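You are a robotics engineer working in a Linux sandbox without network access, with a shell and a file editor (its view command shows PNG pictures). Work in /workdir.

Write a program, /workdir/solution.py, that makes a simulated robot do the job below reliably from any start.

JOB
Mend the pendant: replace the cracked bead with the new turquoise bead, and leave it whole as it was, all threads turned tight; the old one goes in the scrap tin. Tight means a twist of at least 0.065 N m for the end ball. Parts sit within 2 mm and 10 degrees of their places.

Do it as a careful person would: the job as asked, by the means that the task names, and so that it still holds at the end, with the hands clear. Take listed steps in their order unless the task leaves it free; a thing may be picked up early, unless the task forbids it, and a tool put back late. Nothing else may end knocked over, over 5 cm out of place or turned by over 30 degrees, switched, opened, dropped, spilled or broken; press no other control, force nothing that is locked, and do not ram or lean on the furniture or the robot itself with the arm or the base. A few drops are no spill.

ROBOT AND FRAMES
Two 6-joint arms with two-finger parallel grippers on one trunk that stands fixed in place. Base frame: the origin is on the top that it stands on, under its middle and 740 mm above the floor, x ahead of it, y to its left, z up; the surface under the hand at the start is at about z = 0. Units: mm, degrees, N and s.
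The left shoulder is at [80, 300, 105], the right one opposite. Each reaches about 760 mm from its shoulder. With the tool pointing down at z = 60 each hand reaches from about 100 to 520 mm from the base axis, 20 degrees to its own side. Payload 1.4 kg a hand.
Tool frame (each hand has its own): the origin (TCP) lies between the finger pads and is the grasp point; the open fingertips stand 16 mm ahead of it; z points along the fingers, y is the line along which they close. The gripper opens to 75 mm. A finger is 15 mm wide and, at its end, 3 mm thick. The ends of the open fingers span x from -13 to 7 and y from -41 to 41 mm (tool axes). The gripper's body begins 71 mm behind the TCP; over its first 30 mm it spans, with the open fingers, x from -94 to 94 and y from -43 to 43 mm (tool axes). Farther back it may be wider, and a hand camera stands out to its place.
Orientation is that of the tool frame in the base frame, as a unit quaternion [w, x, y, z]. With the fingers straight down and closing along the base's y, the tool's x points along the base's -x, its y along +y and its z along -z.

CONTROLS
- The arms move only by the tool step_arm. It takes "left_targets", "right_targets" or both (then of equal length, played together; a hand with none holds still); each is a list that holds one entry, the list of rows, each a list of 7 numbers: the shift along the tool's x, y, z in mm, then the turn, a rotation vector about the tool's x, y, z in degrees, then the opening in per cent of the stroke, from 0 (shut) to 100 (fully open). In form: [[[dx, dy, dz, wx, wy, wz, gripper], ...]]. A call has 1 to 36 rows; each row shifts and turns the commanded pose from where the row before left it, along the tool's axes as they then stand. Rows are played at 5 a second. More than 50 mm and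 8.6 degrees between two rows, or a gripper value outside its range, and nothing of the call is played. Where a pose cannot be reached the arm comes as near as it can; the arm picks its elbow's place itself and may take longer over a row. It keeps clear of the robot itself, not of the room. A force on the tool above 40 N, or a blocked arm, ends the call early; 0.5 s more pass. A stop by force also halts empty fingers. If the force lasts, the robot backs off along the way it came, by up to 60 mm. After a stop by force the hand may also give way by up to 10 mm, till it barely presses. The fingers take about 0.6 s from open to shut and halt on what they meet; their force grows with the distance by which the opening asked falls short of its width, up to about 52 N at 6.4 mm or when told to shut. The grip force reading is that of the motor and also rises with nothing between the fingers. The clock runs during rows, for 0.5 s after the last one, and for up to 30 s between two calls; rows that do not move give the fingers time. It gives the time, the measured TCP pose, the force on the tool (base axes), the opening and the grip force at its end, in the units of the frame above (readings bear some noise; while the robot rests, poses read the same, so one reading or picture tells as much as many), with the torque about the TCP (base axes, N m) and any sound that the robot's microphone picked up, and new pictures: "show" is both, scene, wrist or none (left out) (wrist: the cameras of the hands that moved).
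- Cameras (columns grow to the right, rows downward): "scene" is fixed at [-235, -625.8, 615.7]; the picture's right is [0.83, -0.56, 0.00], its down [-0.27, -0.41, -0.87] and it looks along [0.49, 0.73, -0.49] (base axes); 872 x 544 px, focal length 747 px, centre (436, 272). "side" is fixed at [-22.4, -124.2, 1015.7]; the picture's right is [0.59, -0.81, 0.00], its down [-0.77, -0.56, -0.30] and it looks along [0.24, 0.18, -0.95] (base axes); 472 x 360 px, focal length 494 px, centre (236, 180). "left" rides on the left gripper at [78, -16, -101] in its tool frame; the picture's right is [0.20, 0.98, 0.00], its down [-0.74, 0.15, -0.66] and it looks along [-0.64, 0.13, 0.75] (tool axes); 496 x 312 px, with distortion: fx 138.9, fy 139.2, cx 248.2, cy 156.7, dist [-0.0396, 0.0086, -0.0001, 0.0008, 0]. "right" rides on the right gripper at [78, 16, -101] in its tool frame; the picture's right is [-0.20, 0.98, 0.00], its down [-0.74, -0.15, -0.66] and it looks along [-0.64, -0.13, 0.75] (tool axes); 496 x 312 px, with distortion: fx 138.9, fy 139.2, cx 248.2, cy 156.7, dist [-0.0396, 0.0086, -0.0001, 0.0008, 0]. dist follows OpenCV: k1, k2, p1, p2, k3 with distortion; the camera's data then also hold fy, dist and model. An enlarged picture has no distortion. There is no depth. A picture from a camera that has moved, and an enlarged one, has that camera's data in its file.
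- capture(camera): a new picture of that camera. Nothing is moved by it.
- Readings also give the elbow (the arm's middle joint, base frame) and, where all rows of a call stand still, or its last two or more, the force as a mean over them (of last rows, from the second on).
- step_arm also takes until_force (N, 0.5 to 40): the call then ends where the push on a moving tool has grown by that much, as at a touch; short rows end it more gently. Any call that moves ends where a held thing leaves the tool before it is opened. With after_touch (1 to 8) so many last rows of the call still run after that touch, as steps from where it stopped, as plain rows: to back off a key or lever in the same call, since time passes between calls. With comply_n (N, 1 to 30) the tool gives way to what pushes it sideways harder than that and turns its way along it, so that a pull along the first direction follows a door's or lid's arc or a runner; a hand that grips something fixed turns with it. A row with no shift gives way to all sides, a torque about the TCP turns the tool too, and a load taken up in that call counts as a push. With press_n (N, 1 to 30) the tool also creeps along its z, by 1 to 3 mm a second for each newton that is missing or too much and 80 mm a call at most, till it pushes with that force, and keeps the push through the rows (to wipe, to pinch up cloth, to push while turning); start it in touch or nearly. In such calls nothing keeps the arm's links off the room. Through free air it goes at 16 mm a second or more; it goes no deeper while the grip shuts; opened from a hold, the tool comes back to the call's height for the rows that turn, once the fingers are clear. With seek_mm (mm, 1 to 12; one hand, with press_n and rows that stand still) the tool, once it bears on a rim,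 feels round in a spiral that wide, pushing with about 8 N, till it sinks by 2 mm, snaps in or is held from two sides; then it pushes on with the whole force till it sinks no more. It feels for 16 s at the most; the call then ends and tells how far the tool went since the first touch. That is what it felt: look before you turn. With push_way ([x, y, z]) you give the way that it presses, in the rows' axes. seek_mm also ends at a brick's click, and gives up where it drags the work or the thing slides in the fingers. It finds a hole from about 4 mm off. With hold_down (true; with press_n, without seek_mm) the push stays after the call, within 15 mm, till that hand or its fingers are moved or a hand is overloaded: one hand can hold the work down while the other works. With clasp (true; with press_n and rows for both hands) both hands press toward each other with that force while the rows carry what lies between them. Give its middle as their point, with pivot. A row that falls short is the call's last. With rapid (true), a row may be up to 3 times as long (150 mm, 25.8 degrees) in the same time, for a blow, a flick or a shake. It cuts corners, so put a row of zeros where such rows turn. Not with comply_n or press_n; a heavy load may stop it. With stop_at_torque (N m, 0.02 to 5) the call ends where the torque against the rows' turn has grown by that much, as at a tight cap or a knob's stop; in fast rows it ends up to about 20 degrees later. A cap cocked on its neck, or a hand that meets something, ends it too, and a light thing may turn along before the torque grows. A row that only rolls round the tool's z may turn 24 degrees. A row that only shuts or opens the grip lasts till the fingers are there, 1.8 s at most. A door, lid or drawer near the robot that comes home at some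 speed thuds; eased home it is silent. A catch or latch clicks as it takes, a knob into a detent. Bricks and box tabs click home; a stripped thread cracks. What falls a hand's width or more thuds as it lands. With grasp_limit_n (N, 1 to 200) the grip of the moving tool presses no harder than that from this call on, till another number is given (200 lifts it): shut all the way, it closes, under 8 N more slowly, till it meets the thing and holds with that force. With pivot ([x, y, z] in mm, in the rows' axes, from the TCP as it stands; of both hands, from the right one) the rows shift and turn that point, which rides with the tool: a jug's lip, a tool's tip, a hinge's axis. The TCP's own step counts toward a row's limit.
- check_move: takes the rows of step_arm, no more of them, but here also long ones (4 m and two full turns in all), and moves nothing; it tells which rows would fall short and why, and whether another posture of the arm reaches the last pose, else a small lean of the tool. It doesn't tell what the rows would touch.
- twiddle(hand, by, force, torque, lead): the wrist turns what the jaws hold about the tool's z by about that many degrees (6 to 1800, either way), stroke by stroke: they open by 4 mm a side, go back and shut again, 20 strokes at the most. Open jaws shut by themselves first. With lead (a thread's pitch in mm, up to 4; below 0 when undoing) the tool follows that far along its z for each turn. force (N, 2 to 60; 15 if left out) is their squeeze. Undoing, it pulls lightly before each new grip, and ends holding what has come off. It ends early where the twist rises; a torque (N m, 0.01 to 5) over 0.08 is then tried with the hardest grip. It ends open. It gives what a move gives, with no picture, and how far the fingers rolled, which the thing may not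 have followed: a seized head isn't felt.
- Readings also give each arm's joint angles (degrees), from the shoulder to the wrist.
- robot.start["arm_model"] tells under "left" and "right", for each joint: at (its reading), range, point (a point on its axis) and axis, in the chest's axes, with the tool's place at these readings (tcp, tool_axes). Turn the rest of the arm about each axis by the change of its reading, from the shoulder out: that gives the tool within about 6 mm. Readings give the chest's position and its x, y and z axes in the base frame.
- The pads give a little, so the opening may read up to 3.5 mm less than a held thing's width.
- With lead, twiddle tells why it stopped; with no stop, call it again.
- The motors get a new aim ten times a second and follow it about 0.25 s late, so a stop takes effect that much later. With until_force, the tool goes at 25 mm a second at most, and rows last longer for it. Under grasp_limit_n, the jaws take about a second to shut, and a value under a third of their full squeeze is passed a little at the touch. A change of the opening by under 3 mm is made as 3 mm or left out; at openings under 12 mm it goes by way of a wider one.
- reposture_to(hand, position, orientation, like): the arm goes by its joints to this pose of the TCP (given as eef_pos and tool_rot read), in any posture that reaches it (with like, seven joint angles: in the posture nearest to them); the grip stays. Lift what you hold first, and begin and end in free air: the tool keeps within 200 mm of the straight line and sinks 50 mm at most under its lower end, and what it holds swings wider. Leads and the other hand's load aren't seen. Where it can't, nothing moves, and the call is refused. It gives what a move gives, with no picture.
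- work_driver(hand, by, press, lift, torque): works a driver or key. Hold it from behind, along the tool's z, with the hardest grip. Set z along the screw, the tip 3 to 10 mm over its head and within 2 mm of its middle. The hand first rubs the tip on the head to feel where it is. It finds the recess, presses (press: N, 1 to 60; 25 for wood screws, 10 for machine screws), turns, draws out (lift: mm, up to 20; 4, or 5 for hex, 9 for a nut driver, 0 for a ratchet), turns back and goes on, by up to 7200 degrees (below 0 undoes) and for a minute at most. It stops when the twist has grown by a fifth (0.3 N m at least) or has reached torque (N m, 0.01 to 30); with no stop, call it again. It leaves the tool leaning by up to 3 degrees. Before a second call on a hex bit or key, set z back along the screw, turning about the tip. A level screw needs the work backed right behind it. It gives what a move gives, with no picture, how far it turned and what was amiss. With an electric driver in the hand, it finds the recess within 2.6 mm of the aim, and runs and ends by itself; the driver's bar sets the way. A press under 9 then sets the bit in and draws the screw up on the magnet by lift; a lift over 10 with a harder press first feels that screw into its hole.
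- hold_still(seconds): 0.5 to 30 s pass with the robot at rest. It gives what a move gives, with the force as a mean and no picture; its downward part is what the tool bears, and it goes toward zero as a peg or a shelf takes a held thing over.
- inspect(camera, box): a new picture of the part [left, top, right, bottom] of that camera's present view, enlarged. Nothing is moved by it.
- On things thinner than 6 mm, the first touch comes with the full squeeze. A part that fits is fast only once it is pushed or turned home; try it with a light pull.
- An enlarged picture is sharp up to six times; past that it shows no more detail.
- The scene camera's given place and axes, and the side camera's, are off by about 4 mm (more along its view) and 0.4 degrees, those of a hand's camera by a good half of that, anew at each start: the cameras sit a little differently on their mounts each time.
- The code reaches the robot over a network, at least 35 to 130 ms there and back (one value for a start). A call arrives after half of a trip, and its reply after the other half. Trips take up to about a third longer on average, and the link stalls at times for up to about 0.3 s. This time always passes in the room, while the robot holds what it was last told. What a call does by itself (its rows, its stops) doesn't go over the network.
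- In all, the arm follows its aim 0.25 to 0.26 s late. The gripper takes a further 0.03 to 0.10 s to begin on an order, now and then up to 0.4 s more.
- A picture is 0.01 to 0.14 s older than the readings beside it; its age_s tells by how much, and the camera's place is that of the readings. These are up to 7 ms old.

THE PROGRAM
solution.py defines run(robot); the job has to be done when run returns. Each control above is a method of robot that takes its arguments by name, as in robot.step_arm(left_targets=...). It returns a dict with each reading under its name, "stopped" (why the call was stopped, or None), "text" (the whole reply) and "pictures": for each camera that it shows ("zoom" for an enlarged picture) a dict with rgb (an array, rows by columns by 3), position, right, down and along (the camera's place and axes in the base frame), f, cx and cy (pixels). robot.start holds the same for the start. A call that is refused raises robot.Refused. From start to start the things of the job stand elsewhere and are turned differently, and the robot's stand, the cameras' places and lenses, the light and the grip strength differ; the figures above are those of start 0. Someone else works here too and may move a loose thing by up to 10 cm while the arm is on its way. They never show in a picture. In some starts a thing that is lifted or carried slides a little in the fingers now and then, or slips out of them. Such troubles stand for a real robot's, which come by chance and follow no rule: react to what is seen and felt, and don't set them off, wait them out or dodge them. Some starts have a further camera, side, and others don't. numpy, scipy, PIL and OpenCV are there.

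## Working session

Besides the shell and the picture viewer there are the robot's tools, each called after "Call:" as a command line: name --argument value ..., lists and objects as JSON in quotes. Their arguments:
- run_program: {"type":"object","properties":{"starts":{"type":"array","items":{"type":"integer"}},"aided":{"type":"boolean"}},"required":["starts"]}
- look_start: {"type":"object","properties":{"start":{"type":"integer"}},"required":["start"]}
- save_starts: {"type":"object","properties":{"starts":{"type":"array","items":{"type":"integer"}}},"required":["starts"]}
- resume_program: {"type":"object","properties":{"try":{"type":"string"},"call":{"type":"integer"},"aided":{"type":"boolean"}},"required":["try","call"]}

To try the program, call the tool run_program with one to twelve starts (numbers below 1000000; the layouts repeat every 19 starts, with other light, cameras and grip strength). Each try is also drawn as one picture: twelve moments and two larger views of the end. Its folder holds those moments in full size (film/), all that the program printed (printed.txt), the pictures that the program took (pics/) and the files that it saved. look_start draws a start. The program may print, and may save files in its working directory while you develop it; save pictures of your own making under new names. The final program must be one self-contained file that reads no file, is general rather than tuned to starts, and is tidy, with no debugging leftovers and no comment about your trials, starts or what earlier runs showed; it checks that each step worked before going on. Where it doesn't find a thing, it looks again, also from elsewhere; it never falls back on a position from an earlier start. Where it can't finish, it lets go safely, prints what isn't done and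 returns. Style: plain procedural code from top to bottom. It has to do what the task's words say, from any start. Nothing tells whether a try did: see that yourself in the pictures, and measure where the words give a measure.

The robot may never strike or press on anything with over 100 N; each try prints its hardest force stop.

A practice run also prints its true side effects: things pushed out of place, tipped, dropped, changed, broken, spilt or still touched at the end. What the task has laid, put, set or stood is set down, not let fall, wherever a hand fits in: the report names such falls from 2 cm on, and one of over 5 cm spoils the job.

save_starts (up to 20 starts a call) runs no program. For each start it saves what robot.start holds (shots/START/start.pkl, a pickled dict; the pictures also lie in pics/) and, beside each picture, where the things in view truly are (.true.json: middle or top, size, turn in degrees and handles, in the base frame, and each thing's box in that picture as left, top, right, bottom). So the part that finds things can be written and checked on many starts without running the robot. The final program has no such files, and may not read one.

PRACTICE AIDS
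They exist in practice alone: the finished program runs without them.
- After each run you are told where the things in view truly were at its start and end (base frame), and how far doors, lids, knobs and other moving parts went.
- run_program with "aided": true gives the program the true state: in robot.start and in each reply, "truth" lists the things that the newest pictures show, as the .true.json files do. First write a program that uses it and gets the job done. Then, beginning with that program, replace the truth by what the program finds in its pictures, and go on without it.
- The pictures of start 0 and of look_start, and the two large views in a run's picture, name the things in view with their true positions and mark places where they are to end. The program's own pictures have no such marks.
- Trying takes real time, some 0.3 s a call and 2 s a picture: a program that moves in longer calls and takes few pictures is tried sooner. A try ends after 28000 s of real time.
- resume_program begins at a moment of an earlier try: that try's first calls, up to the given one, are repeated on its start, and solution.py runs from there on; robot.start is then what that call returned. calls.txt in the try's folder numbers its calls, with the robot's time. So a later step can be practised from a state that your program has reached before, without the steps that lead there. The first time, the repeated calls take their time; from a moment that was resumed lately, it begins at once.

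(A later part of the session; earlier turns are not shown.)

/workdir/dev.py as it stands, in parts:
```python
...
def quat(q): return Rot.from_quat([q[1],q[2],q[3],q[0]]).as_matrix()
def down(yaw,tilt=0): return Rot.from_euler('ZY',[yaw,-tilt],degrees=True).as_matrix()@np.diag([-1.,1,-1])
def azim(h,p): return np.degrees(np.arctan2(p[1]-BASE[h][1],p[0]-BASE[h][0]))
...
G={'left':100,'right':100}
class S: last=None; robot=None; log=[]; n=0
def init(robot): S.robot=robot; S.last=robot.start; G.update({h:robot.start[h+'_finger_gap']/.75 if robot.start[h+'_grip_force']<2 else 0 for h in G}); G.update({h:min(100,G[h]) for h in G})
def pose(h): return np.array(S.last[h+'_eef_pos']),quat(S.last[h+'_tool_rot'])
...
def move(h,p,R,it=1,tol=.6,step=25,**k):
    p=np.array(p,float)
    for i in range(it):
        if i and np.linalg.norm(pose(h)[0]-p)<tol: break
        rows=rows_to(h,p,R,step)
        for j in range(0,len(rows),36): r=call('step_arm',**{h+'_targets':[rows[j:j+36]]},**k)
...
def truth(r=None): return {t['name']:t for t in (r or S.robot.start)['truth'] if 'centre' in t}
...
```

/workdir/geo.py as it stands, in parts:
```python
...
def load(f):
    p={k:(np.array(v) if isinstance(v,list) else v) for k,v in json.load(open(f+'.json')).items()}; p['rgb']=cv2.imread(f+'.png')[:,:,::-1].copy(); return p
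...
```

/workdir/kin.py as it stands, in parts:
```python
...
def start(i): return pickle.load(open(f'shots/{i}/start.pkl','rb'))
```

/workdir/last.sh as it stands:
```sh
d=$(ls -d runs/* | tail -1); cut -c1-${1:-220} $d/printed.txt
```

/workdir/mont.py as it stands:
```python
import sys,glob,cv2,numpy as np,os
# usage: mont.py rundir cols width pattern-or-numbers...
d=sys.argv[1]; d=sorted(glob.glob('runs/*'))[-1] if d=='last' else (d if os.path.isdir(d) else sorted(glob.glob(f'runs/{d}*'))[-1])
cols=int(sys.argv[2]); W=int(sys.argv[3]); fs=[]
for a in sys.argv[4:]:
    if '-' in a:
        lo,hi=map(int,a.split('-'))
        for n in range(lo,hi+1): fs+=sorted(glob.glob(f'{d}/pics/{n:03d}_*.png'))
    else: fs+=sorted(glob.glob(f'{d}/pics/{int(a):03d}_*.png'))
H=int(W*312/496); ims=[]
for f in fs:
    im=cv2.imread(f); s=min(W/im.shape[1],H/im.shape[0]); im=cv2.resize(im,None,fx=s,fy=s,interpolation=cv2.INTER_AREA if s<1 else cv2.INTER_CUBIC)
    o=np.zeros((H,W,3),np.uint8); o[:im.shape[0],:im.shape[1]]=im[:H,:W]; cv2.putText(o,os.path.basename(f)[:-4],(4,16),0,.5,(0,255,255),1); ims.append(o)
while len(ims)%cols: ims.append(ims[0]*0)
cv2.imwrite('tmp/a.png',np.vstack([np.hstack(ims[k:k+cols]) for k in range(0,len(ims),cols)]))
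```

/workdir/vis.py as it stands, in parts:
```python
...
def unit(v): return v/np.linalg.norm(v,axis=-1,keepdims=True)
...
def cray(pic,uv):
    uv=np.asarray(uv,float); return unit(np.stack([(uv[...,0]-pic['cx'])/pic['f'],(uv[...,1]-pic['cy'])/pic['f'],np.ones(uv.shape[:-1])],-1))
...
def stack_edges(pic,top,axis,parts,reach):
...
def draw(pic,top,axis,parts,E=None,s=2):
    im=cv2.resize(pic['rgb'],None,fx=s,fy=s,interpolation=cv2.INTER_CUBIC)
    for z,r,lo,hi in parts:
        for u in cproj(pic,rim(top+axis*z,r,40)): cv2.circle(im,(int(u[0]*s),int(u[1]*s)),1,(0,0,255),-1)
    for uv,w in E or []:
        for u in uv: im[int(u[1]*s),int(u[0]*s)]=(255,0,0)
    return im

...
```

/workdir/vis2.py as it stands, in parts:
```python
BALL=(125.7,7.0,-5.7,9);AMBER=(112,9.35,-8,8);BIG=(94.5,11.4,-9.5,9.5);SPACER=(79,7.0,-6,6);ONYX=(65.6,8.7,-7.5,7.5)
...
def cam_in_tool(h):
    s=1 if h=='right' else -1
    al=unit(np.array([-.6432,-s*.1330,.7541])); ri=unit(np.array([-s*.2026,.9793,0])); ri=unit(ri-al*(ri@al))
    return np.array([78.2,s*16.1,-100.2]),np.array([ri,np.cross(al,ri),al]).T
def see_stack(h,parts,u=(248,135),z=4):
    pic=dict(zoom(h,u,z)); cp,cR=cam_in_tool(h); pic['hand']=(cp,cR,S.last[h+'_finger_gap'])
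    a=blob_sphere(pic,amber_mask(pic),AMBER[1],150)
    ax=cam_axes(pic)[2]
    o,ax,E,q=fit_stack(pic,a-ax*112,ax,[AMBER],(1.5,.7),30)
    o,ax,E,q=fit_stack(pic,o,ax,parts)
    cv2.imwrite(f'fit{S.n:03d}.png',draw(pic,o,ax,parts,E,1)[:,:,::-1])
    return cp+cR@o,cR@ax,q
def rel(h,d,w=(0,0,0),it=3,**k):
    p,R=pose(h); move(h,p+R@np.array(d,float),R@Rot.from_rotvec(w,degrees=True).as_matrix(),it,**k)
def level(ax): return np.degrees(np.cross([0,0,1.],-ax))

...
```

Call:
resume_program --try "005_start2" --call 18 --aided true

```text
start 2: the program ran to its end; ended at 130 s after 136 calls; force stops 0; side effects: bead ball is still touched; picture: runs/007_start2/film.png
truly, at the start (base frame, mm): pendant clamp middle [144.0, 61.0, 63.0], turned -111.0 degrees; onyx bead middle [144.0, 61.0, 66.0], turned -111.0 degrees; spacer bead middle [144.0, 61.0, 79.0], turned -111.0 degrees; turquoise bead middle [242.0, 165.0, 16.0], turned -121.0 degrees; amber bead middle [144.0, 61.0, 112.0], turned -111.0 degrees; end ball middle [144.0, 61.0, 126.0], turned -111.0 degrees; cracked bead middle [144.0, 61.0, 94.0], turned -111.0 degrees; scrap tin top [283.0, -64.0, 4.0], turned -179.0 degrees; bead tray middle [270.0, 190.0, 7.0], turned -90.0 degrees; scrap tin middle [283.0, -64.0, 9.0], turned -179.0 degrees; leaflet middle [513.0, -74.0, 133.0], turned -106.0 degrees
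truly, at the end (base frame, mm): pendant clamp middle [144.0, 61.0, 63.0], turned -111.0 degrees; onyx bead middle [144.0, 61.0, 66.0], turned -111.0 degrees; spacer bead middle [144.0, 61.0, 79.0], turned -111.0 degrees; turquoise bead middle [242.0, 165.0, 16.0], turned -121.0 degrees; amber bead middle [144.0, 61.0, 112.0], turned -111.0 degrees; end ball middle [144.0, 61.0, 126.0], turned 114.0 degrees; cracked bead middle [144.0, 61.0, 94.0], turned -111.0 degrees; scrap tin top [283.0, -64.0, 4.0], turned -179.0 degrees; bead tray middle [270.0, 190.0, 7.0], turned -90.0 degrees; scrap tin middle [283.0, -64.0, 9.0], turned -179.0 degrees; leaflet middle [513.0, -74.0, 133.0], turned -106.0 degrees
4, -111, 0)}
  aligned 4 [ 0.12  0.12 12.16] [ 0.87 -0.37  0.  ] 0.76
57  59.7 [132.1, 53.6, 153.3] [81.4, -8.7, 0.0, 106.0, 77.0, 86.7, -89.5] F [-0.5, 0.0, 2.0] T [0.03, 0.01, 0.02] gap 0.0 44.0 stopped in row 2 (left hand): the held thing left the tool; the commanded pose is now the measured one
    []
58  63.7 [132.8, 52.3, 157.3] [60.4, -8.1, 0.0, 106.0, 77.6, 84.7, 89.0] F [1.3, -1.1, 3.5] T [0.02, -0.01, -0.03] gap 0.0 43.7 
    {'penda': (144, 61, 63, -111, 0), 'turqu': (242, 165, 16, -121, 0), 'amber': (144, 61, 112, -111, 0), 'end b': (144, 61, 126, 86, 0), 'crack': (144, 61, 94, -111, 0)}
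  aligned 4 [-1.11 -1.3  12.42] [ 0.05 -0.76  0.  ] 0.59
83  82.8 [131.2, 52.7, 152.7] [83.0, -7.8, 0.0, 105.5, 77.3, 88.7, -87.4] F [-0.4, 1.1, 3.0] T [0.01, 0.01, 0.03] gap 0.0 9.3 stopped in row 2 (left hand): the held thing left the tool; the commanded pose is now the measured one
    []
84  86.9 [131.4, 51.7, 157.2] [62.3, -8.5, 0.0, 105.9, 77.7, 87.2, 91.5] F [0.0, -1.3, 3.2] T [0.03, -0.01, -0.03] gap 0.0 9.2 
    {'penda': (144, 61, 63, -111, 0), 'turqu': (242, 165, 16, -121, 0), 'amber': (144, 61, 112, -111, 0), 'end b': (144, 61, 126, 82, 0), 'crack': (144, 61, 94, -111, 0)}
  aligned 4 [-0.34 -0.5  12.3 ] [ 0.14 -0.53  0.  ] 0.75
109  105.9 [131.8, 53.1, 153.1] [81.6, -7.2, 0.0, 104.6, 78.4, 86.9, -89.0] F [-0.6, 0.6, 1.3] T [0.0, -0.02, -0.04] gap 0.0 0.1 stopped in row 1 (left hand): the held thing left the tool; the commanded pose is now the measured one
    []
110  109.9 [132.1, 50.9, 157.1] [61.2, -7.0, 0.0, 104.8, 78.7, 85.6, 90.2] F [1.1, -1.1, 2.1] T [0.0, -0.02, -0.01] gap 0.0 0.0 
    {'penda': (144, 61, 63, -111, 0), 'turqu': (242, 165, 16, -121, 0), 'amber': (144, 61, 112, -111, 0), 'end b': (144, 61, 126, 83, 0), 'crack': (144, 61, 94, -111, 0)}
  aligned 4 [-0.13  0.14 11.11] [ 0.19 -0.63  0.  ] 0.74
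134  128.3 [130.0, 53.2, 147.5] [81.8, -8.0, 0.0, 106.5, 76.5, 86.7, -88.2] F [0.5, -0.8, 1.7] T [0.05, 0.03, 0.01] gap 12.1 21.4 
    ['stopped in row 5 (left hand): the held thing left the tool; the commanded pose is now the measured one']
135  129.9 [129.0, 56.0, 151.9] [78.1, -1.1, 0.0, 98.8, 77.0, 86.8, -36.5] F [-0.6, 0.0, 1.4] T [-0.01, -0.04, -0.02] gap 0.0 20.7 stopped in row 5 (left hand): the held thing left the tool; the commanded pose is now the measured one
    {'penda': (144, 61, 63, -111, 0), 'turqu': (242, 165, 16, -121, 0), 'amber': (144, 61, 112, -111, 0), 'end b': (144, 61, 126, 114, 0), 'crack': (144, 61, 94, -111, 0)}
```

```bash
cd /workdir; sh last.sh 170| sed 's/.*\(.end b[^)]*)\).*/   \1/' | head -30; python3 mont.py last 5 380 1-99
```

```text
  aligned 2 [ 0.52 -0.25 11.31] [ 0.57 -0.45  0.  ] 0.67
12  26.2 [129.7, 53.5, 146.2] [81.7, -8.2, 0.0, 107.1, 76.2, 86.4, -89.4] F [0.0, -1.3, -0.6] T [0.01, -0.01, -0.01] gap 12.2 20.7 
13  27.5 [129.0, 53.3, 146.1] [81.9, -8.2, 0.0, 107.1, 76.0, 86.4, -88.4] F [0.7, -1.1, -0.2] T [-0.05, 0.03, -0.02] gap 12.2 20.9 
   'end b': (144, 61, 126, -110, 0)
15  28.3 [129.5, 53.6, 146.0] [81.7, -8.2, 0.0, 107.1, 75.9, 86.4, -87.3] F [0.5, -0.6, 0.2] T [0.03, -0.05, -0.03] gap 12.2 21.2 
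   'end b': (144, 61, 126, -109, 0)
17  29.2 [129.5, 53.7, 145.9] [81.7, -8.2, 0.0, 107.1, 75.6, 86.3, -85.8] F [0.1, -0.1, 0.5] T [-0.05, -0.03, 0.01] gap 12.2 21.1 
   'end b': (144, 61, 126, -108, 0)
19  30.1 [129.6, 53.9, 145.9] [81.7, -8.1, 0.0, 107.0, 75.5, 86.4, -84.4] F [0.0, -0.5, -0.8] T [-0.02, 0.02, -0.07] gap 12.2 21.4 
   'end b': (144, 61, 126, -106, 0)
21  31.0 [129.4, 53.8, 145.7] [81.6, -7.7, 0.0, 106.6, 75.6, 86.3, -82.7] F [-0.7, 1.2, 1.1] T [0.03, 0.0, -0.03] gap 12.2 21.0 
   'end b': (144, 61, 126, -104, 0)
23  31.8 [129.3, 53.8, 145.8] [81.7, -7.6, 0.0, 106.6, 75.4, 86.4, -81.5] F [0.8, 0.1, 0.3] T [-0.01, -0.01, -0.05] gap 12.2 20.9 
   'end b': (144, 61, 126, -103, 0)
25  32.7 [129.4, 53.7, 145.7] [81.6, -7.2, 0.0, 106.2, 75.5, 86.3, -79.7] F [0.0, -0.6, 1.1] T [-0.01, 0.0, -0.03] gap 12.2 21.0 
   'end b': (144, 61, 126, -101, 0)
27  33.6 [129.2, 53.8, 145.7] [81.6, -7.2, 0.0, 106.1, 75.4, 86.4, -78.5] F [1.1, 0.5, -0.3] T [0.04, -0.03, -0.02] gap 12.2 21.4 
   'end b': (144, 61, 126, -100, 0)
    []
29  35.7 [128.2, 53.6, 145.1] [77.7, -0.3, 0.0, 99.6, 75.7, 86.1, -35.0] F [-0.3, 1.0, -0.1] T [-0.08, -0.04, 0.02] gap 12.2 21.9 
    []
30  37.1 [129.1, 51.8, 146.8] [70.6, 1.4, 0.0, 97.7, 75.4, 85.4, 4.9] F [-0.5, -1.2, 0.9] T [-0.03, -0.02, -0.03] gap 12.2 21.4 
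    []
31  38.5 [131.3, 49.1, 149.2] [64.2, -0.9, 0.0, 100.3, 75.7, 85.3, 45.7] F [1.9, -2.6, 2.7] T [0.08, -0.03, -0.03] gap 12.2 21.3 
    []
32  40.4 [133.1, 48.4, 151.4] [61.1, -8.1, 0.0, 107.3, 75.6, 85.2, 89.9] F [0.1, -1.0, 3.4] T [0.01, -0.01, 0.01] gap 12.2 21.1 
   'end b': (144, 61, 126, 91, 0)
  aligned 4 [ 0.12  0.12 12.16] [ 0.87 -0.37  0.  ] 0.76
57  59.7 [132.1, 53.6, 153.3] [81.4, -8.7, 0.0, 106.0, 77.0, 86.7, -89.5] F [-0.5, 0.0, 2.0] T [0.03, 0.01, 0.02] gap 0.0 44.0 stopped in row 2 (left hand): the held thin
    []
```

View /workdir/tmp/a.png

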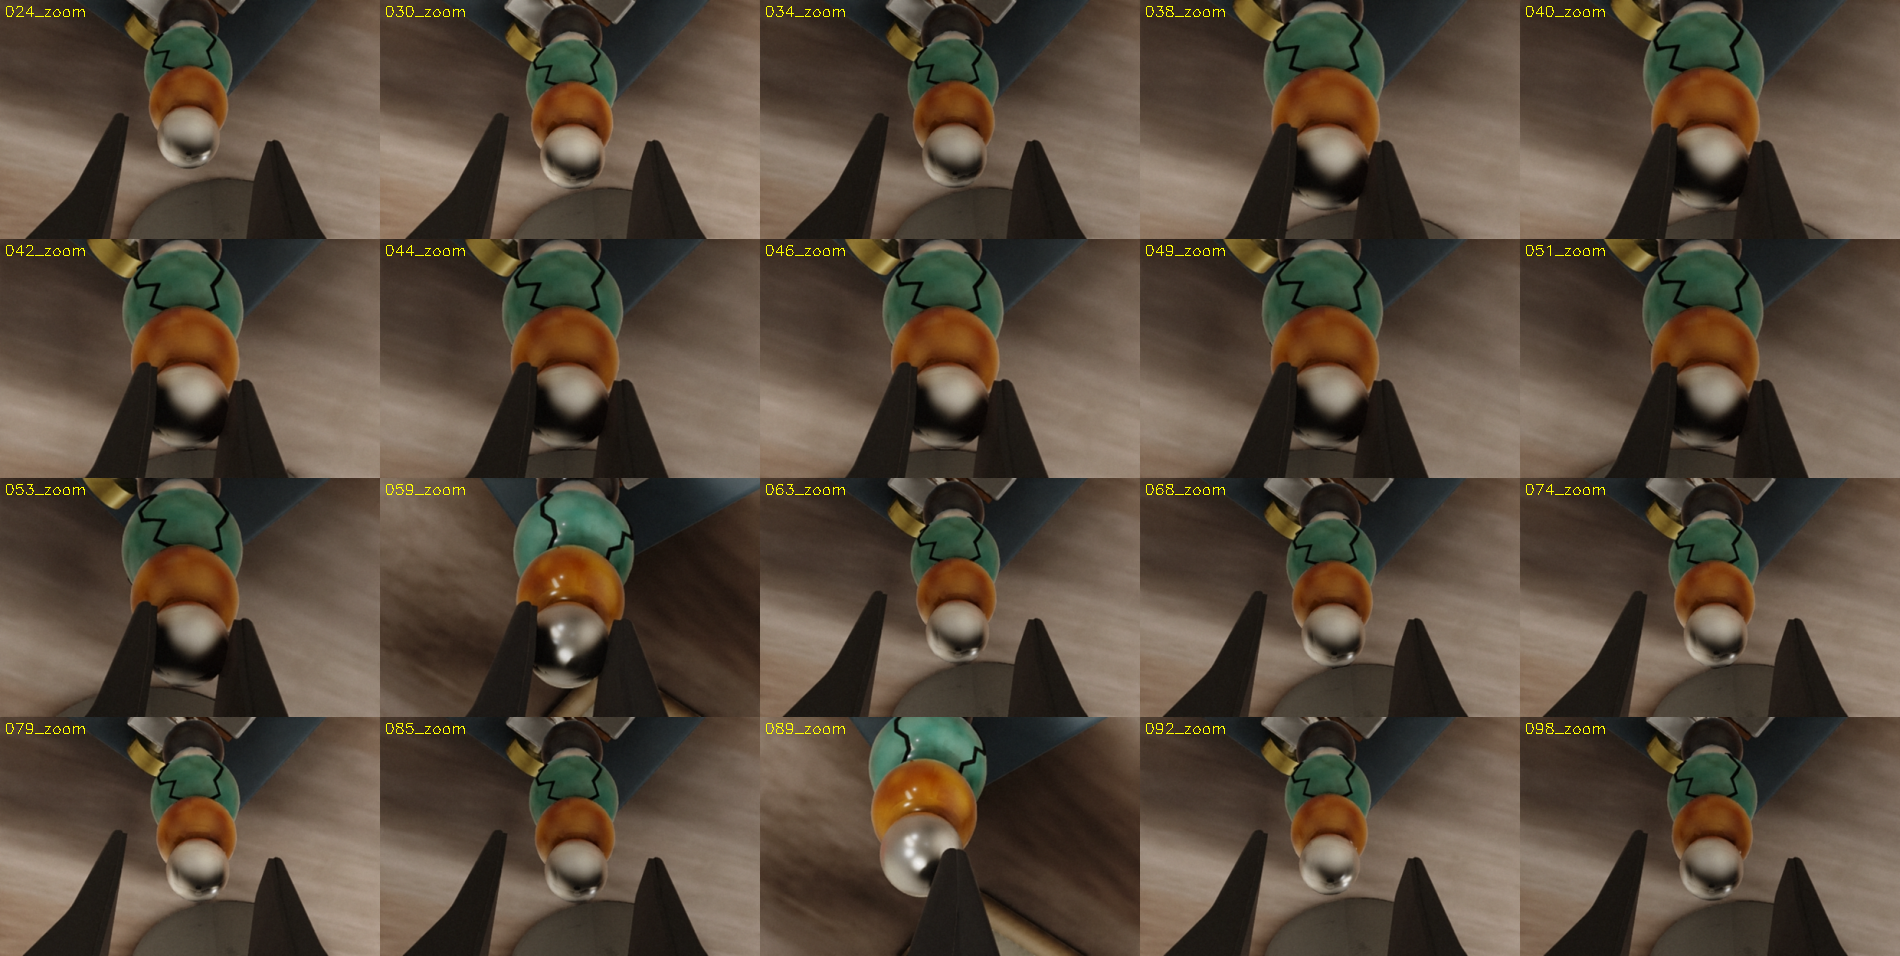

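```bash
cd /workdir; cat > kin2.py <<'EOF'
JOINTS=(0,1,3,4,5,6)
def turn(axis,deg):
    a=np.radians(deg); K=np.array([[0,-axis[2],axis[1]],[axis[2],0,-axis[0]],[-axis[1],axis[0],0]])
    return np.eye(3)+np.sin(a)*K+(1-np.cos(a))*K@K
def rotvec(R): return np.degrees(cv2.Rodrigues(R)[0].ravel())
def rotmat(w): return cv2.Rodrigues(np.radians(np.array(w,float)))[0]
def chain(start,h):
    m=start['arm_model'][h]; c=np.array(start['chest position'])*0+[0,0,105.]
    U,_,V=np.linalg.svd(np.array(m['tool_axes']).T)
    return dict(at=np.array(m['at'])[list(JOINTS)],axis=unit(np.array(m['axis'])[list(JOINTS)]),point=np.array(m['point'])[list(JOINTS)]+c,tcp=m['tcp']+c,R=U@V,range=np.array(m['range'])[list(JOINTS)])
def fk(m,q,jac=False):
    R=np.eye(3); t=np.zeros(3); A=[];O=[]
    for a,o,d in zip(m['axis'],m['point'],q-m['at']):
        A.append(R@a);O.append(R@o+t); M=turn(a,d); t=t+R@(o-M@o); R=R@M
    p=R@m['tcp']+t; R=R@m['R']
    if not jac: return p,R
    A=np.array(A); return p,R,np.vstack([np.radians(np.cross(A,p-np.array(O))).T,A.T])
def ik(m,p,R,q,n=30):
    q=np.array(q,float)
    for i in range(n):
        p0,R0,J=fk(m,q,True); e=np.r_[p-p0,rotvec(R@R0.T)]
        if np.abs(e).max()<.005: break
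        d=np.linalg.solve(J.T@J+1e-4*np.eye(6),J.T@e); q+=d*min(1,20/np.abs(d).max())
    return q,np.abs(e).max()
def read_q(m,r,h):
    q=np.array(r[h+'_joint angles'])[list(JOINTS)]; p,R,J=fk(m,q,True)
    A=np.vstack([J[:3]/.12,J[3:]/.06,np.eye(6)/.04]); b=np.r_[(r[h+'_eef_pos']-p)/.12,rotvec(quat(r[h+'_tool_rot'])@R.T)/.06,np.zeros(6)]
    return q+np.linalg.lstsq(A,b,rcond=None)[0]
EOF
cat > exp.py <<'EOF'
def run(robot):
    init(robot); T=truth(); c=np.array(T['end ball']['centre']); h='left' if c[1]>0 else 'right'
    m=chain(robot.start,h); rng=np.random.default_rng(1)
    R=down(azim(h,c)); p,R0=pose(h)
    move(h,[260,p[1]*.85,165],R0); G[h]=60
    move(h,[c[0],c[1],170],R,1)
    parts=[BALL,AMBER,BIG,ONYX]; obs=[]
    def ob(z):
        o,ax,q=see_stack(h,parts,z=z); obs.append((read_q(m,S.last,h),o,ax,q,S.last[h+'_ft_force'],S.log[-1][2]['pictures']['zoom'])); return o,ax
    for zt,zz in ((35,3),(30,5)):
        o,ax=ob(zz); b=o+ax*BALL[0]; w=level(ax)
        rel(h,b-rotmat(w)@[0,0,zt],w,1)
    p0,R0=pose(h)
    for a in (0,0,0,0,0,0,50,100,100,100,50,0,-50,-100,-100,-100,-50,0,0,0):
        move(h,p0+rng.uniform(-1,1,3)*[6,6,3]+[0,0,3],R0@rotmat([0,0,a])@rotmat(rng.uniform(-3,3,3))); ob(5)
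    pickle.dump((m,c,obs),open('obs.pkl','wb'))
EOF
cat dev.py vis.py vis2.py kin2.py exp.py > solution.py
```

```text
(no output)
```

Call:
run_program --starts '[2,6,9,12,10]' --aided true

```text
start 2: the program ran to its end; ended at 40 s after 46 calls; force stops 0; side effects: none; picture: runs/008_start2/film.png
truly, at the start (base frame, mm): pendant clamp middle [144.0, 61.0, 63.0], turned -111.0 degrees; onyx bead middle [144.0, 61.0, 66.0], turned -111.0 degrees; spacer bead middle [144.0, 61.0, 79.0], turned -111.0 degrees; turquoise bead middle [242.0, 165.0, 16.0], turned -121.0 degrees; amber bead middle [144.0, 61.0, 112.0], turned -111.0 degrees; end ball middle [144.0, 61.0, 126.0], turned -111.0 degrees; cracked bead middle [144.0, 61.0, 94.0], turned -111.0 degrees; scrap tin top [283.0, -64.0, 4.0], turned -179.0 degrees; bead tray middle [270.0, 190.0, 7.0], turned -90.0 degrees; scrap tin middle [283.0, -64.0, 9.0], turned -179.0 degrees; leaflet middle [513.0, -74.0, 133.0], turned -106.0 degrees
truly, at the end (base frame, mm): pendant clamp middle [144.0, 61.0, 63.0], turned -111.0 degrees; onyx bead middle [144.0, 61.0, 66.0], turned -111.0 degrees; spacer bead middle [144.0, 61.0, 79.0], turned -111.0 degrees; turquoise bead middle [242.0, 165.0, 16.0], turned -121.0 degrees; amber bead middle [144.0, 61.0, 112.0], turned -111.0 degrees; end ball middle [144.0, 61.0, 126.0], turned -111.0 degrees; cracked bead middle [144.0, 61.0, 94.0], turned -111.0 degrees; scrap tin top [283.0, -64.0, 4.0], turned -179.0 degrees; bead tray middle [270.0, 190.0, 7.0], turned -90.0 degrees; scrap tin middle [283.0, -64.0, 9.0], turned -179.0 degrees; leaflet middle [513.0, -74.0, 133.0], turned -106.0 degrees

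start 6: the program ran to its end; ended at 40 s after 46 calls; force stops 0; side effects: none; picture: runs/008_start6/film.png
truly, at the start (base frame, mm): pendant clamp middle [129.0, -28.0, 63.0], turned -63.0 degrees; onyx bead middle [129.0, -28.0, 66.0], turned -63.0 degrees; spacer bead middle [129.0, -28.0, 79.0], turned -63.0 degrees; turquoise bead middle [319.0, 138.0, 10.0], turned -6.0 degrees; amber bead middle [129.0, -28.0, 112.0], turned -63.0 degrees; end ball middle [129.0, -28.0, 126.0], turned -63.0 degrees; cracked bead middle [129.0, -28.0, 94.0], turned -63.0 degrees; scrap tin top [223.0, -186.0, 4.0], turned -60.0 degrees; scrap tin middle [223.0, -186.0, 9.0], turned -60.0 degrees; bead tray middle [226.0, 129.0, 7.0], turned -99.0 degrees; leaflet middle [460.0, -73.0, 133.0], turned -91.0 degrees
truly, at the end (base frame, mm): pendant clamp middle [129.0, -28.0, 63.0], turned -63.0 degrees; onyx bead middle [129.0, -28.0, 66.0], turned -63.0 degrees; spacer bead middle [129.0, -28.0, 79.0], turned -63.0 degrees; turquoise bead middle [319.0, 138.0, 10.0], turned -6.0 degrees; amber bead middle [129.0, -28.0, 112.0], turned -63.0 degrees; end ball middle [129.0, -28.0, 126.0], turned -63.0 degrees; cracked bead middle [129.0, -28.0, 94.0], turned -63.0 degrees; scrap tin top [223.0, -186.0, 4.0], turned -60.0 degrees; scrap tin middle [223.0, -186.0, 9.0], turned -60.0 degrees; bead tray middle [226.0, 129.0, 7.0], turned -99.0 degrees; leaflet middle [460.0, -73.0, 133.0], turned -91.0 degrees

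start 9: the program ran to its end; ended at 42 s after 46 calls; force stops 0; side effects: none; picture: runs/008_start9/film.png
truly, at the start (base frame, mm): pendant clamp middle [109.0, 38.0, 63.0], turned -76.0 degrees; onyx bead middle [109.0, 38.0, 66.0], turned -76.0 degrees; spacer bead middle [109.0, 38.0, 79.0], turned -76.0 degrees; turquoise bead middle [216.0, 139.0, 16.0], turned 29.0 degrees; amber bead middle [109.0, 38.0, 112.0], turned -76.0 degrees; end ball middle [109.0, 38.0, 126.0], turned -76.0 degrees; cracked bead middle [109.0, 38.0, 94.0], turned -76.0 degrees; scrap tin top [212.0, -123.0, 4.0], turned -98.0 degrees; scrap tin middle [212.0, -123.0, 9.0], turned -98.0 degrees; bead tray middle [189.0, 189.0, 7.0], turned -91.0 degrees; leaflet middle [471.0, -80.0, 133.0], turned -89.0 degrees
truly, at the end (base frame, mm): pendant clamp middle [109.0, 38.0, 63.0], turned -76.0 degrees; onyx bead middle [109.0, 38.0, 66.0], turned -76.0 degrees; spacer bead middle [109.0, 38.0, 79.0], turned -76.0 degrees; turquoise bead middle [216.0, 139.0, 16.0], turned 29.0 degrees; amber bead middle [109.0, 38.0, 112.0], turned -76.0 degrees; end ball middle [109.0, 38.0, 126.0], turned -76.0 degrees; cracked bead middle [109.0, 38.0, 94.0], turned -76.0 degrees; scrap tin top [212.0, -123.0, 4.0], turned -98.0 degrees; bead tray middle [189.0, 189.0, 7.0], turned -91.0 degrees; scrap tin middle [212.0, -123.0, 9.0], turned -98.0 degrees; leaflet middle [471.0, -80.0, 133.0], turned -89.0 degrees

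start 12: the program ran to its end; ended at 37 s after 46 calls; force stops 0; side effects: none; picture: runs/008_start12/film.png
truly, at the start (base frame, mm): pendant clamp middle [260.0, 36.0, 63.0], turned -97.0 degrees; onyx bead middle [260.0, 36.0, 66.0], turned -97.0 degrees; spacer bead middle [260.0, 36.0, 79.0], turned -97.0 degrees; turquoise bead middle [238.0, 196.0, 16.0], turned 6.0 degrees; amber bead middle [260.0, 36.0, 112.0], turned -97.0 degrees; end ball middle [260.0, 36.0, 126.0], turned -97.0 degrees; cracked bead middle [260.0, 36.0, 94.0], turned -97.0 degrees; scrap tin top [268.0, -123.0, 4.0], turned -102.0 degrees; bead tray middle [232.0, 195.0, 7.0], turned -102.0 degrees; scrap tin middle [268.0, -123.0, 9.0], turned -102.0 degrees; leaflet middle [502.0, 30.0, 133.0], turned -74.0 degrees
truly, at the end (base frame, mm): pendant clamp middle [260.0, 36.0, 63.0], turned -97.0 degrees; onyx bead middle [260.0, 36.0, 66.0], turned -97.0 degrees; spacer bead middle [260.0, 36.0, 79.0], turned -97.0 degrees; turquoise bead middle [238.0, 196.0, 16.0], turned 6.0 degrees; amber bead middle [260.0, 36.0, 112.0], turned -97.0 degrees; end ball middle [260.0, 36.0, 126.0], turned -97.0 degrees; cracked bead middle [260.0, 36.0, 94.0], turned -97.0 degrees; scrap tin top [268.0, -123.0, 4.0], turned -102.0 degrees; scrap tin middle [268.0, -123.0, 9.0], turned -102.0 degrees; bead tray middle [232.0, 195.0, 7.0], turned -102.0 degrees; leaflet middle [502.0, 30.0, 133.0], turned -74.0 degrees

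start 10: the program ran to its end; ended at 38 s after 46 calls; force stops 0; side effects: none; picture: runs/008_start10/film.png
truly, at the start (base frame, mm): pendant clamp middle [81.0, -119.0, 63.0], turned -86.0 degrees; onyx bead middle [81.0, -119.0, 66.0], turned -86.0 degrees; spacer bead middle [81.0, -119.0, 79.0], turned -86.0 degrees; turquoise bead middle [190.0, 90.0, 16.0], turned 164.0 degrees; amber bead middle [81.0, -119.0, 112.0], turned -86.0 degrees; end ball middle [81.0, -119.0, 126.0], turned -86.0 degrees; cracked bead middle [81.0, -119.0, 94.0], turned -86.0 degrees; scrap tin top [254.0, -228.0, 4.0], turned -71.0 degrees; scrap tin middle [254.0, -228.0, 9.0], turned -71.0 degrees; leaflet middle [447.0, -184.0, 133.0], turned -88.0 degrees; bead tray middle [212.0, 78.0, 7.0], turned -106.0 degrees
truly, at the end (base frame, mm): pendant clamp middle [81.0, -119.0, 63.0], turned -86.0 degrees; onyx bead middle [81.0, -119.0, 66.0], turned -86.0 degrees; spacer bead middle [81.0, -119.0, 79.0], turned -86.0 degrees; turquoise bead middle [190.0, 90.0, 16.0], turned 164.0 degrees; amber bead middle [81.0, -119.0, 112.0], turned -86.0 degrees; end ball middle [81.0, -119.0, 126.0], turned -86.0 degrees; cracked bead middle [81.0, -119.0, 94.0], turned -86.0 degrees; scrap tin top [254.0, -228.0, 4.0], turned -71.0 degrees; scrap tin middle [254.0, -228.0, 9.0], turned -71.0 degrees; bead tray middle [212.0, 78.0, 7.0], turned -106.0 degrees; leaflet middle [447.0, -184.0, 133.0], turned -88.0 degrees
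```

```bash
cd /workdir; cat dev.py vis.py vis2.py kin2.py > lib.py; cat > cal.py <<'EOF'
from lib import *
import glob,sys
for f in sorted(glob.glob('runs/008*/obs.pkl')):
    m,c,obs=pickle.load(open(f,'rb')); obs=obs[1:]
    Q=np.array([o[0] for o in obs]); sg=np.sign(np.diff(Q,axis=0,prepend=Q[:1]))
    print(f,np.array([o[3] for o in obs]).round(1))
    for mode in (0,1):
        def res(x):
            out=[]
            for k,(q,o,ax,ql,F,pic) in enumerate(obs):
                p,R=fk(m,q+x[:6]-x[15:21]*sg[k]*mode); M=rotmat(x[12:15]); cp=np.array([78,0,-100.])
                a=cp+M@(o+ax*112-cp)+x[9:12]
                out+=[R.T@(c*[1,1,0]+[0,0,112]+x[6:9]-p)-a,np.degrees(R[2]-M@ax)[:2]]
            return np.concatenate(out+[x[:6]*.05,x[6:9],x[9:12]*.4,x[12:15]*2,x[15:]*.1])
        s=least_squares(res,np.zeros(21),loss='soft_l1',f_scale=.5); r=s.fun[:-21].reshape(-1,5)
        print('  dq',s.x[:6],'cam',s.x[9:15],'play',s.x[15:],'rms',r.std(0))
EOF
python3 cal.py
```

```text
runs/008_start10/obs.pkl [0.7 0.6 0.6 0.7 0.7 0.7 0.6 0.6 0.6 0.6 0.6 0.6 0.6 0.5 0.6 0.6 0.6 0.5 0.7 0.7 0.6]
  dq [-4.17  0.88  0.6   2.89 -3.31  1.17] cam [ 0.06  0.98 -0.33  0.09 -0.38 -0.07] play [0. 0. 0. 0. 0. 0.] rms [0.52 0.42 0.74 0.38 0.22]
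  dq [-4.23  0.63  0.8   3.   -3.3   1.3 ] cam [-0.15  0.97 -0.18  0.06 -0.46 -0.07] play [0.13 0.02 0.02 0.11 0.08 0.13] rms [0.35 0.27 0.79 0.41 0.19]
runs/008_start12/obs.pkl [0.7 0.7 0.6 0.7 0.7 0.7 0.6 0.5 0.6 0.7 0.5 0.6 0.7 0.7 0.7 0.7 0.6 0.6 0.7 0.7 0.7]
  dq [-0.35  0.77 -0.53  1.51  1.68 -0.93] cam [ 1.96 -1.38 -0.68  0.14 -0.15  0.09] play [0. 0. 0. 0. 0. 0.] rms [0.71 0.64 1.1  0.55 0.29]
  dq [-0.32  0.8  -0.61  1.57  1.65 -0.83] cam [ 1.92 -1.29 -0.52  0.13 -0.16  0.08] play [0.1  0.01 0.01 0.06 0.04 0.06] rms [0.53 0.57 1.09 0.56 0.27]
runs/008_start2/obs.pkl [0.6 0.6 0.6 0.7 0.7 0.6 0.6 0.6 0.6 0.7 0.7 0.6 0.7 0.7 0.7 0.6 0.7 0.6 0.6 0.7 0.6]
  dq [-1.26  0.8   1.32  1.33  4.05 -4.14] cam [-0.91 -1.41  0.03 -0.21 -0.3   0.09] play [0. 0. 0. 0. 0. 0.] rms [0.51 0.6  0.61 0.3  0.39]
  dq [-1.27  0.82  1.34  1.31  4.02 -3.94] cam [-0.84 -1.24 -0.1  -0.23 -0.31  0.08] play [ 0.14  0.04 -0.01  0.02  0.07  0.01] rms [0.43 0.43 0.58 0.29 0.38]
runs/008_start6/obs.pkl [0.6 0.6 0.6 0.5 0.6 0.5 0.6 0.6 0.7 0.6 0.6 0.6 0.6 0.5 0.6 0.6 0.6 0.6 0.6 0.5 0.6]
  dq [ 1.72  0.23  0.31 -1.44  1.14 -1.82] cam [ 0.1  -0.26 -0.41  0.05  0.15  0.02] play [0. 0. 0. 0. 0. 0.] rms [0.63 0.44 0.6  0.49 0.34]
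  dq [ 1.69  0.24  0.39 -1.51  1.14 -1.93] cam [ 0.05 -0.12 -0.79  0.05  0.12  0.01] play [ 0.11 -0.01 -0.02  0.05  0.03 -0.08] rms [0.47 0.29 0.58 0.48 0.33]
runs/008_start9/obs.pkl [0.6 0.6 0.7 0.7 0.6 0.6 0.6 0.6 0.6 0.5 0.6 0.6 0.6 0.6 0.8 0.8 0.8 0.7 0.6 0.6 0.6]
  dq [ 4.16 -0.49  0.76 -3.66 -1.17  3.17] cam [-0.02  1.52  0.18  0.09  0.01 -0.09] play [0. 0. 0. 0. 0. 0.] rms [0.61 0.59 0.92 0.4  0.22]
  dq [ 4.13 -0.7   1.03 -3.69 -1.15  2.23] cam [-0.27  0.93  0.05  0.11 -0.04 -0.07] play [ 0.08  0.01  0.08  0.04  0.08 -0.09] rms [0.61 0.45 0.84 0.43 0.2 ]
```

```bash
cd /workdir
cat > cal2.py <<'EOF'
from lib import *
import glob,sys
parts=[BALL,AMBER,BIG,SPACER,ONYX]
ims=[]
for f in sorted(glob.glob('runs/008*/obs.pkl')):
    m,c,obs=pickle.load(open(f,'rb')); obs=obs[1:]; h='left' if c[1]>0 else 'right'
    cp,cR=cam_in_tool(h)
    Q=np.array([o[0] for o in obs]); sg=np.sign(np.diff(Q,axis=0,prepend=Q[:1]))
    def pred(x,k):
        p,R=fk(m,Q[k]+x[:6]-x[15:21]*sg[k]); M=rotmat(x[12:15])@cR
        return M.T@(R.T@(c*[1,1,0]+[0,0,112]+x[6:9]-p)-cp-x[9:12]),M.T@R[2]
    def res(x):
        out=[]
        for k,(q,o,ax,ql,F,pic) in enumerate(obs):
            a,z=pred(x,k); b=cR.T@(o+ax*112-cp)
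            out+=[np.cross(unit(b),a)[:2]/.25,[(np.linalg.norm(a)-np.linalg.norm(b))/10],np.degrees(z-cR.T@ax)[:2]/[.3,2]]
        return np.concatenate(out+[x[:6]*.2,x[6:9]*2,x[9:12]*.8,x[12:15]*5,x[15:]*8])
    s=least_squares(res,np.zeros(21),loss='soft_l1'); r=s.fun[:-21].reshape(-1,5)*[.25,.25,10,.3,2]
    print(f,'dq',s.x[:6],'cam',s.x[9:15],'play',s.x[15:],'\n   rms',r.std(0),'mean',r.mean(0))
    RR=[]
    for k,(q,o,ax,ql,F,pic) in enumerate(obs):
        a,z=pred(s.x,k); b=cR.T@(o+ax*112-cp); a=unit(b)*np.linalg.norm(a); pic=dict(pic); pic['hand']=(cp,cR,45)
        o=a-z*112; row=[]
        E=stack_edges(pic,o,z,parts,4)
        for (uv,w),p in zip(E,parts):
            if len(uv)<15: row+=[np.nan]*3; continue
            cc=o+z*p[0]; v=cray(pic,uv); e1=unit(np.cross([0,1.,0],cc)); e2=unit(np.cross(cc,e1))
            x=least_squares(lambda x:np.linalg.norm(np.cross(v,cc+e1*x[1]+e2*x[2]),axis=1)-p[1]-x[0],np.zeros(3),loss='cauchy',f_scale=.08).x; row+=list(x)
        RR.append(row)
        if k in (3,): ims.append(draw(pic,o,z,[],E,4)[100:1100,700:1300])
    RR=np.array(RR); print('   dr',np.nanmedian(RR,0)[::3],'sd',np.nanstd(RR,0)[::3],'dv',np.nanmedian(RR,0)[2::3])
cv2.imwrite('tmp/a.png',cv2.resize(np.hstack(ims),None,fx=.66,fy=.66,interpolation=cv2.INTER_AREA)[:,:,::-1])
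EOF
python3 cal2.py 2>&1 | grep -v -i warn
```

```text
runs/008_start10/obs.pkl dq [-4.04  0.01  2.87  1.42 -3.07  0.64] cam [-1.29  1.24 -7.05 -0.09 -0.24 -0.06] play [ 0.13  0.01  0.02  0.07  0.04 -0.  ] 
   rms [0.22 0.16 1.06 0.1  0.32] mean [-0.   -0.01 -0.44 -0.01 -0.07]
   dr [-0.13  0.14  0.09  0.36  0.03] sd [0.03 0.1  0.05 3.6  0.07] dv [0.09 0.13 0.15 0.97 0.31]
runs/008_start12/obs.pkl dq [-0.5   0.53 -0.14  1.56  1.61  0.91] cam [ 1.34 -0.1  -0.75  0.13  0.   -0.  ] play [ 0.09  0.03 -0.    0.07 -0.   -0.01] 
   rms [0.31 0.64 1.23 0.24 0.41] mean [ 0.01 -0.06 -0.06  0.02 -0.18]
   dr [-0.08  0.16  0.12  0.28 -0.06] sd [0.04 0.08 0.1  0.87 0.16] dv [0.11 0.14 0.07 0.6  0.19]
runs/008_start2/obs.pkl dq [-1.05  0.88  1.19  1.7   4.49 -3.59] cam [-1.03 -0.56 -0.02  0.09 -0.21  0.04] play [ 0.12  0.02 -0.02  0.    0.08 -0.03] 
   rms [0.42 0.39 0.74 0.21 0.4 ] mean [ 0.04 -0.01  0.44  0.03 -0.25]
   dr [-0.05  0.21  0.16  0.52  0.11] sd [0.03 0.06 0.07 0.98 0.08] dv [ 0.16  0.16  0.1   0.9  -0.07]
runs/008_start6/obs.pkl dq [ 1.85  0.47  0.57 -1.73  1.36 -1.66] cam [ 0.16 -0.53 -1.75 -0.05 -0.03  0.03] play [ 0.1  -0.04 -0.01  0.04  0.02 -0.04] 
   rms [0.3  0.24 0.71 0.25 0.44] mean [-0.02  0.01 -0.79 -0.    0.08]
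   dr [-0.12  0.14  0.1   0.71 -0.07] sd [0.03 0.05 0.07 0.63 0.18] dv [0.02 0.11 0.11 1.14 0.23]
runs/008_start9/obs.pkl dq [ 4.41  0.3  -0.03 -3.85 -0.96  2.65] cam [-0.03  1.25  0.22  0.21 -0.06 -0.05] play [ 0.08  0.11  0.04  0.02  0.06 -0.04] 
   rms [0.37 0.32 1.05 0.18 0.3 ] mean [-0.04  0.   -0.65  0.05  0.14]
   dr [-0.12  0.14  0.05  1.05  0.01] sd [0.05 0.06 0.06 0.77 0.16] dv [-0.    0.15  0.13  1.63  0.35]
```

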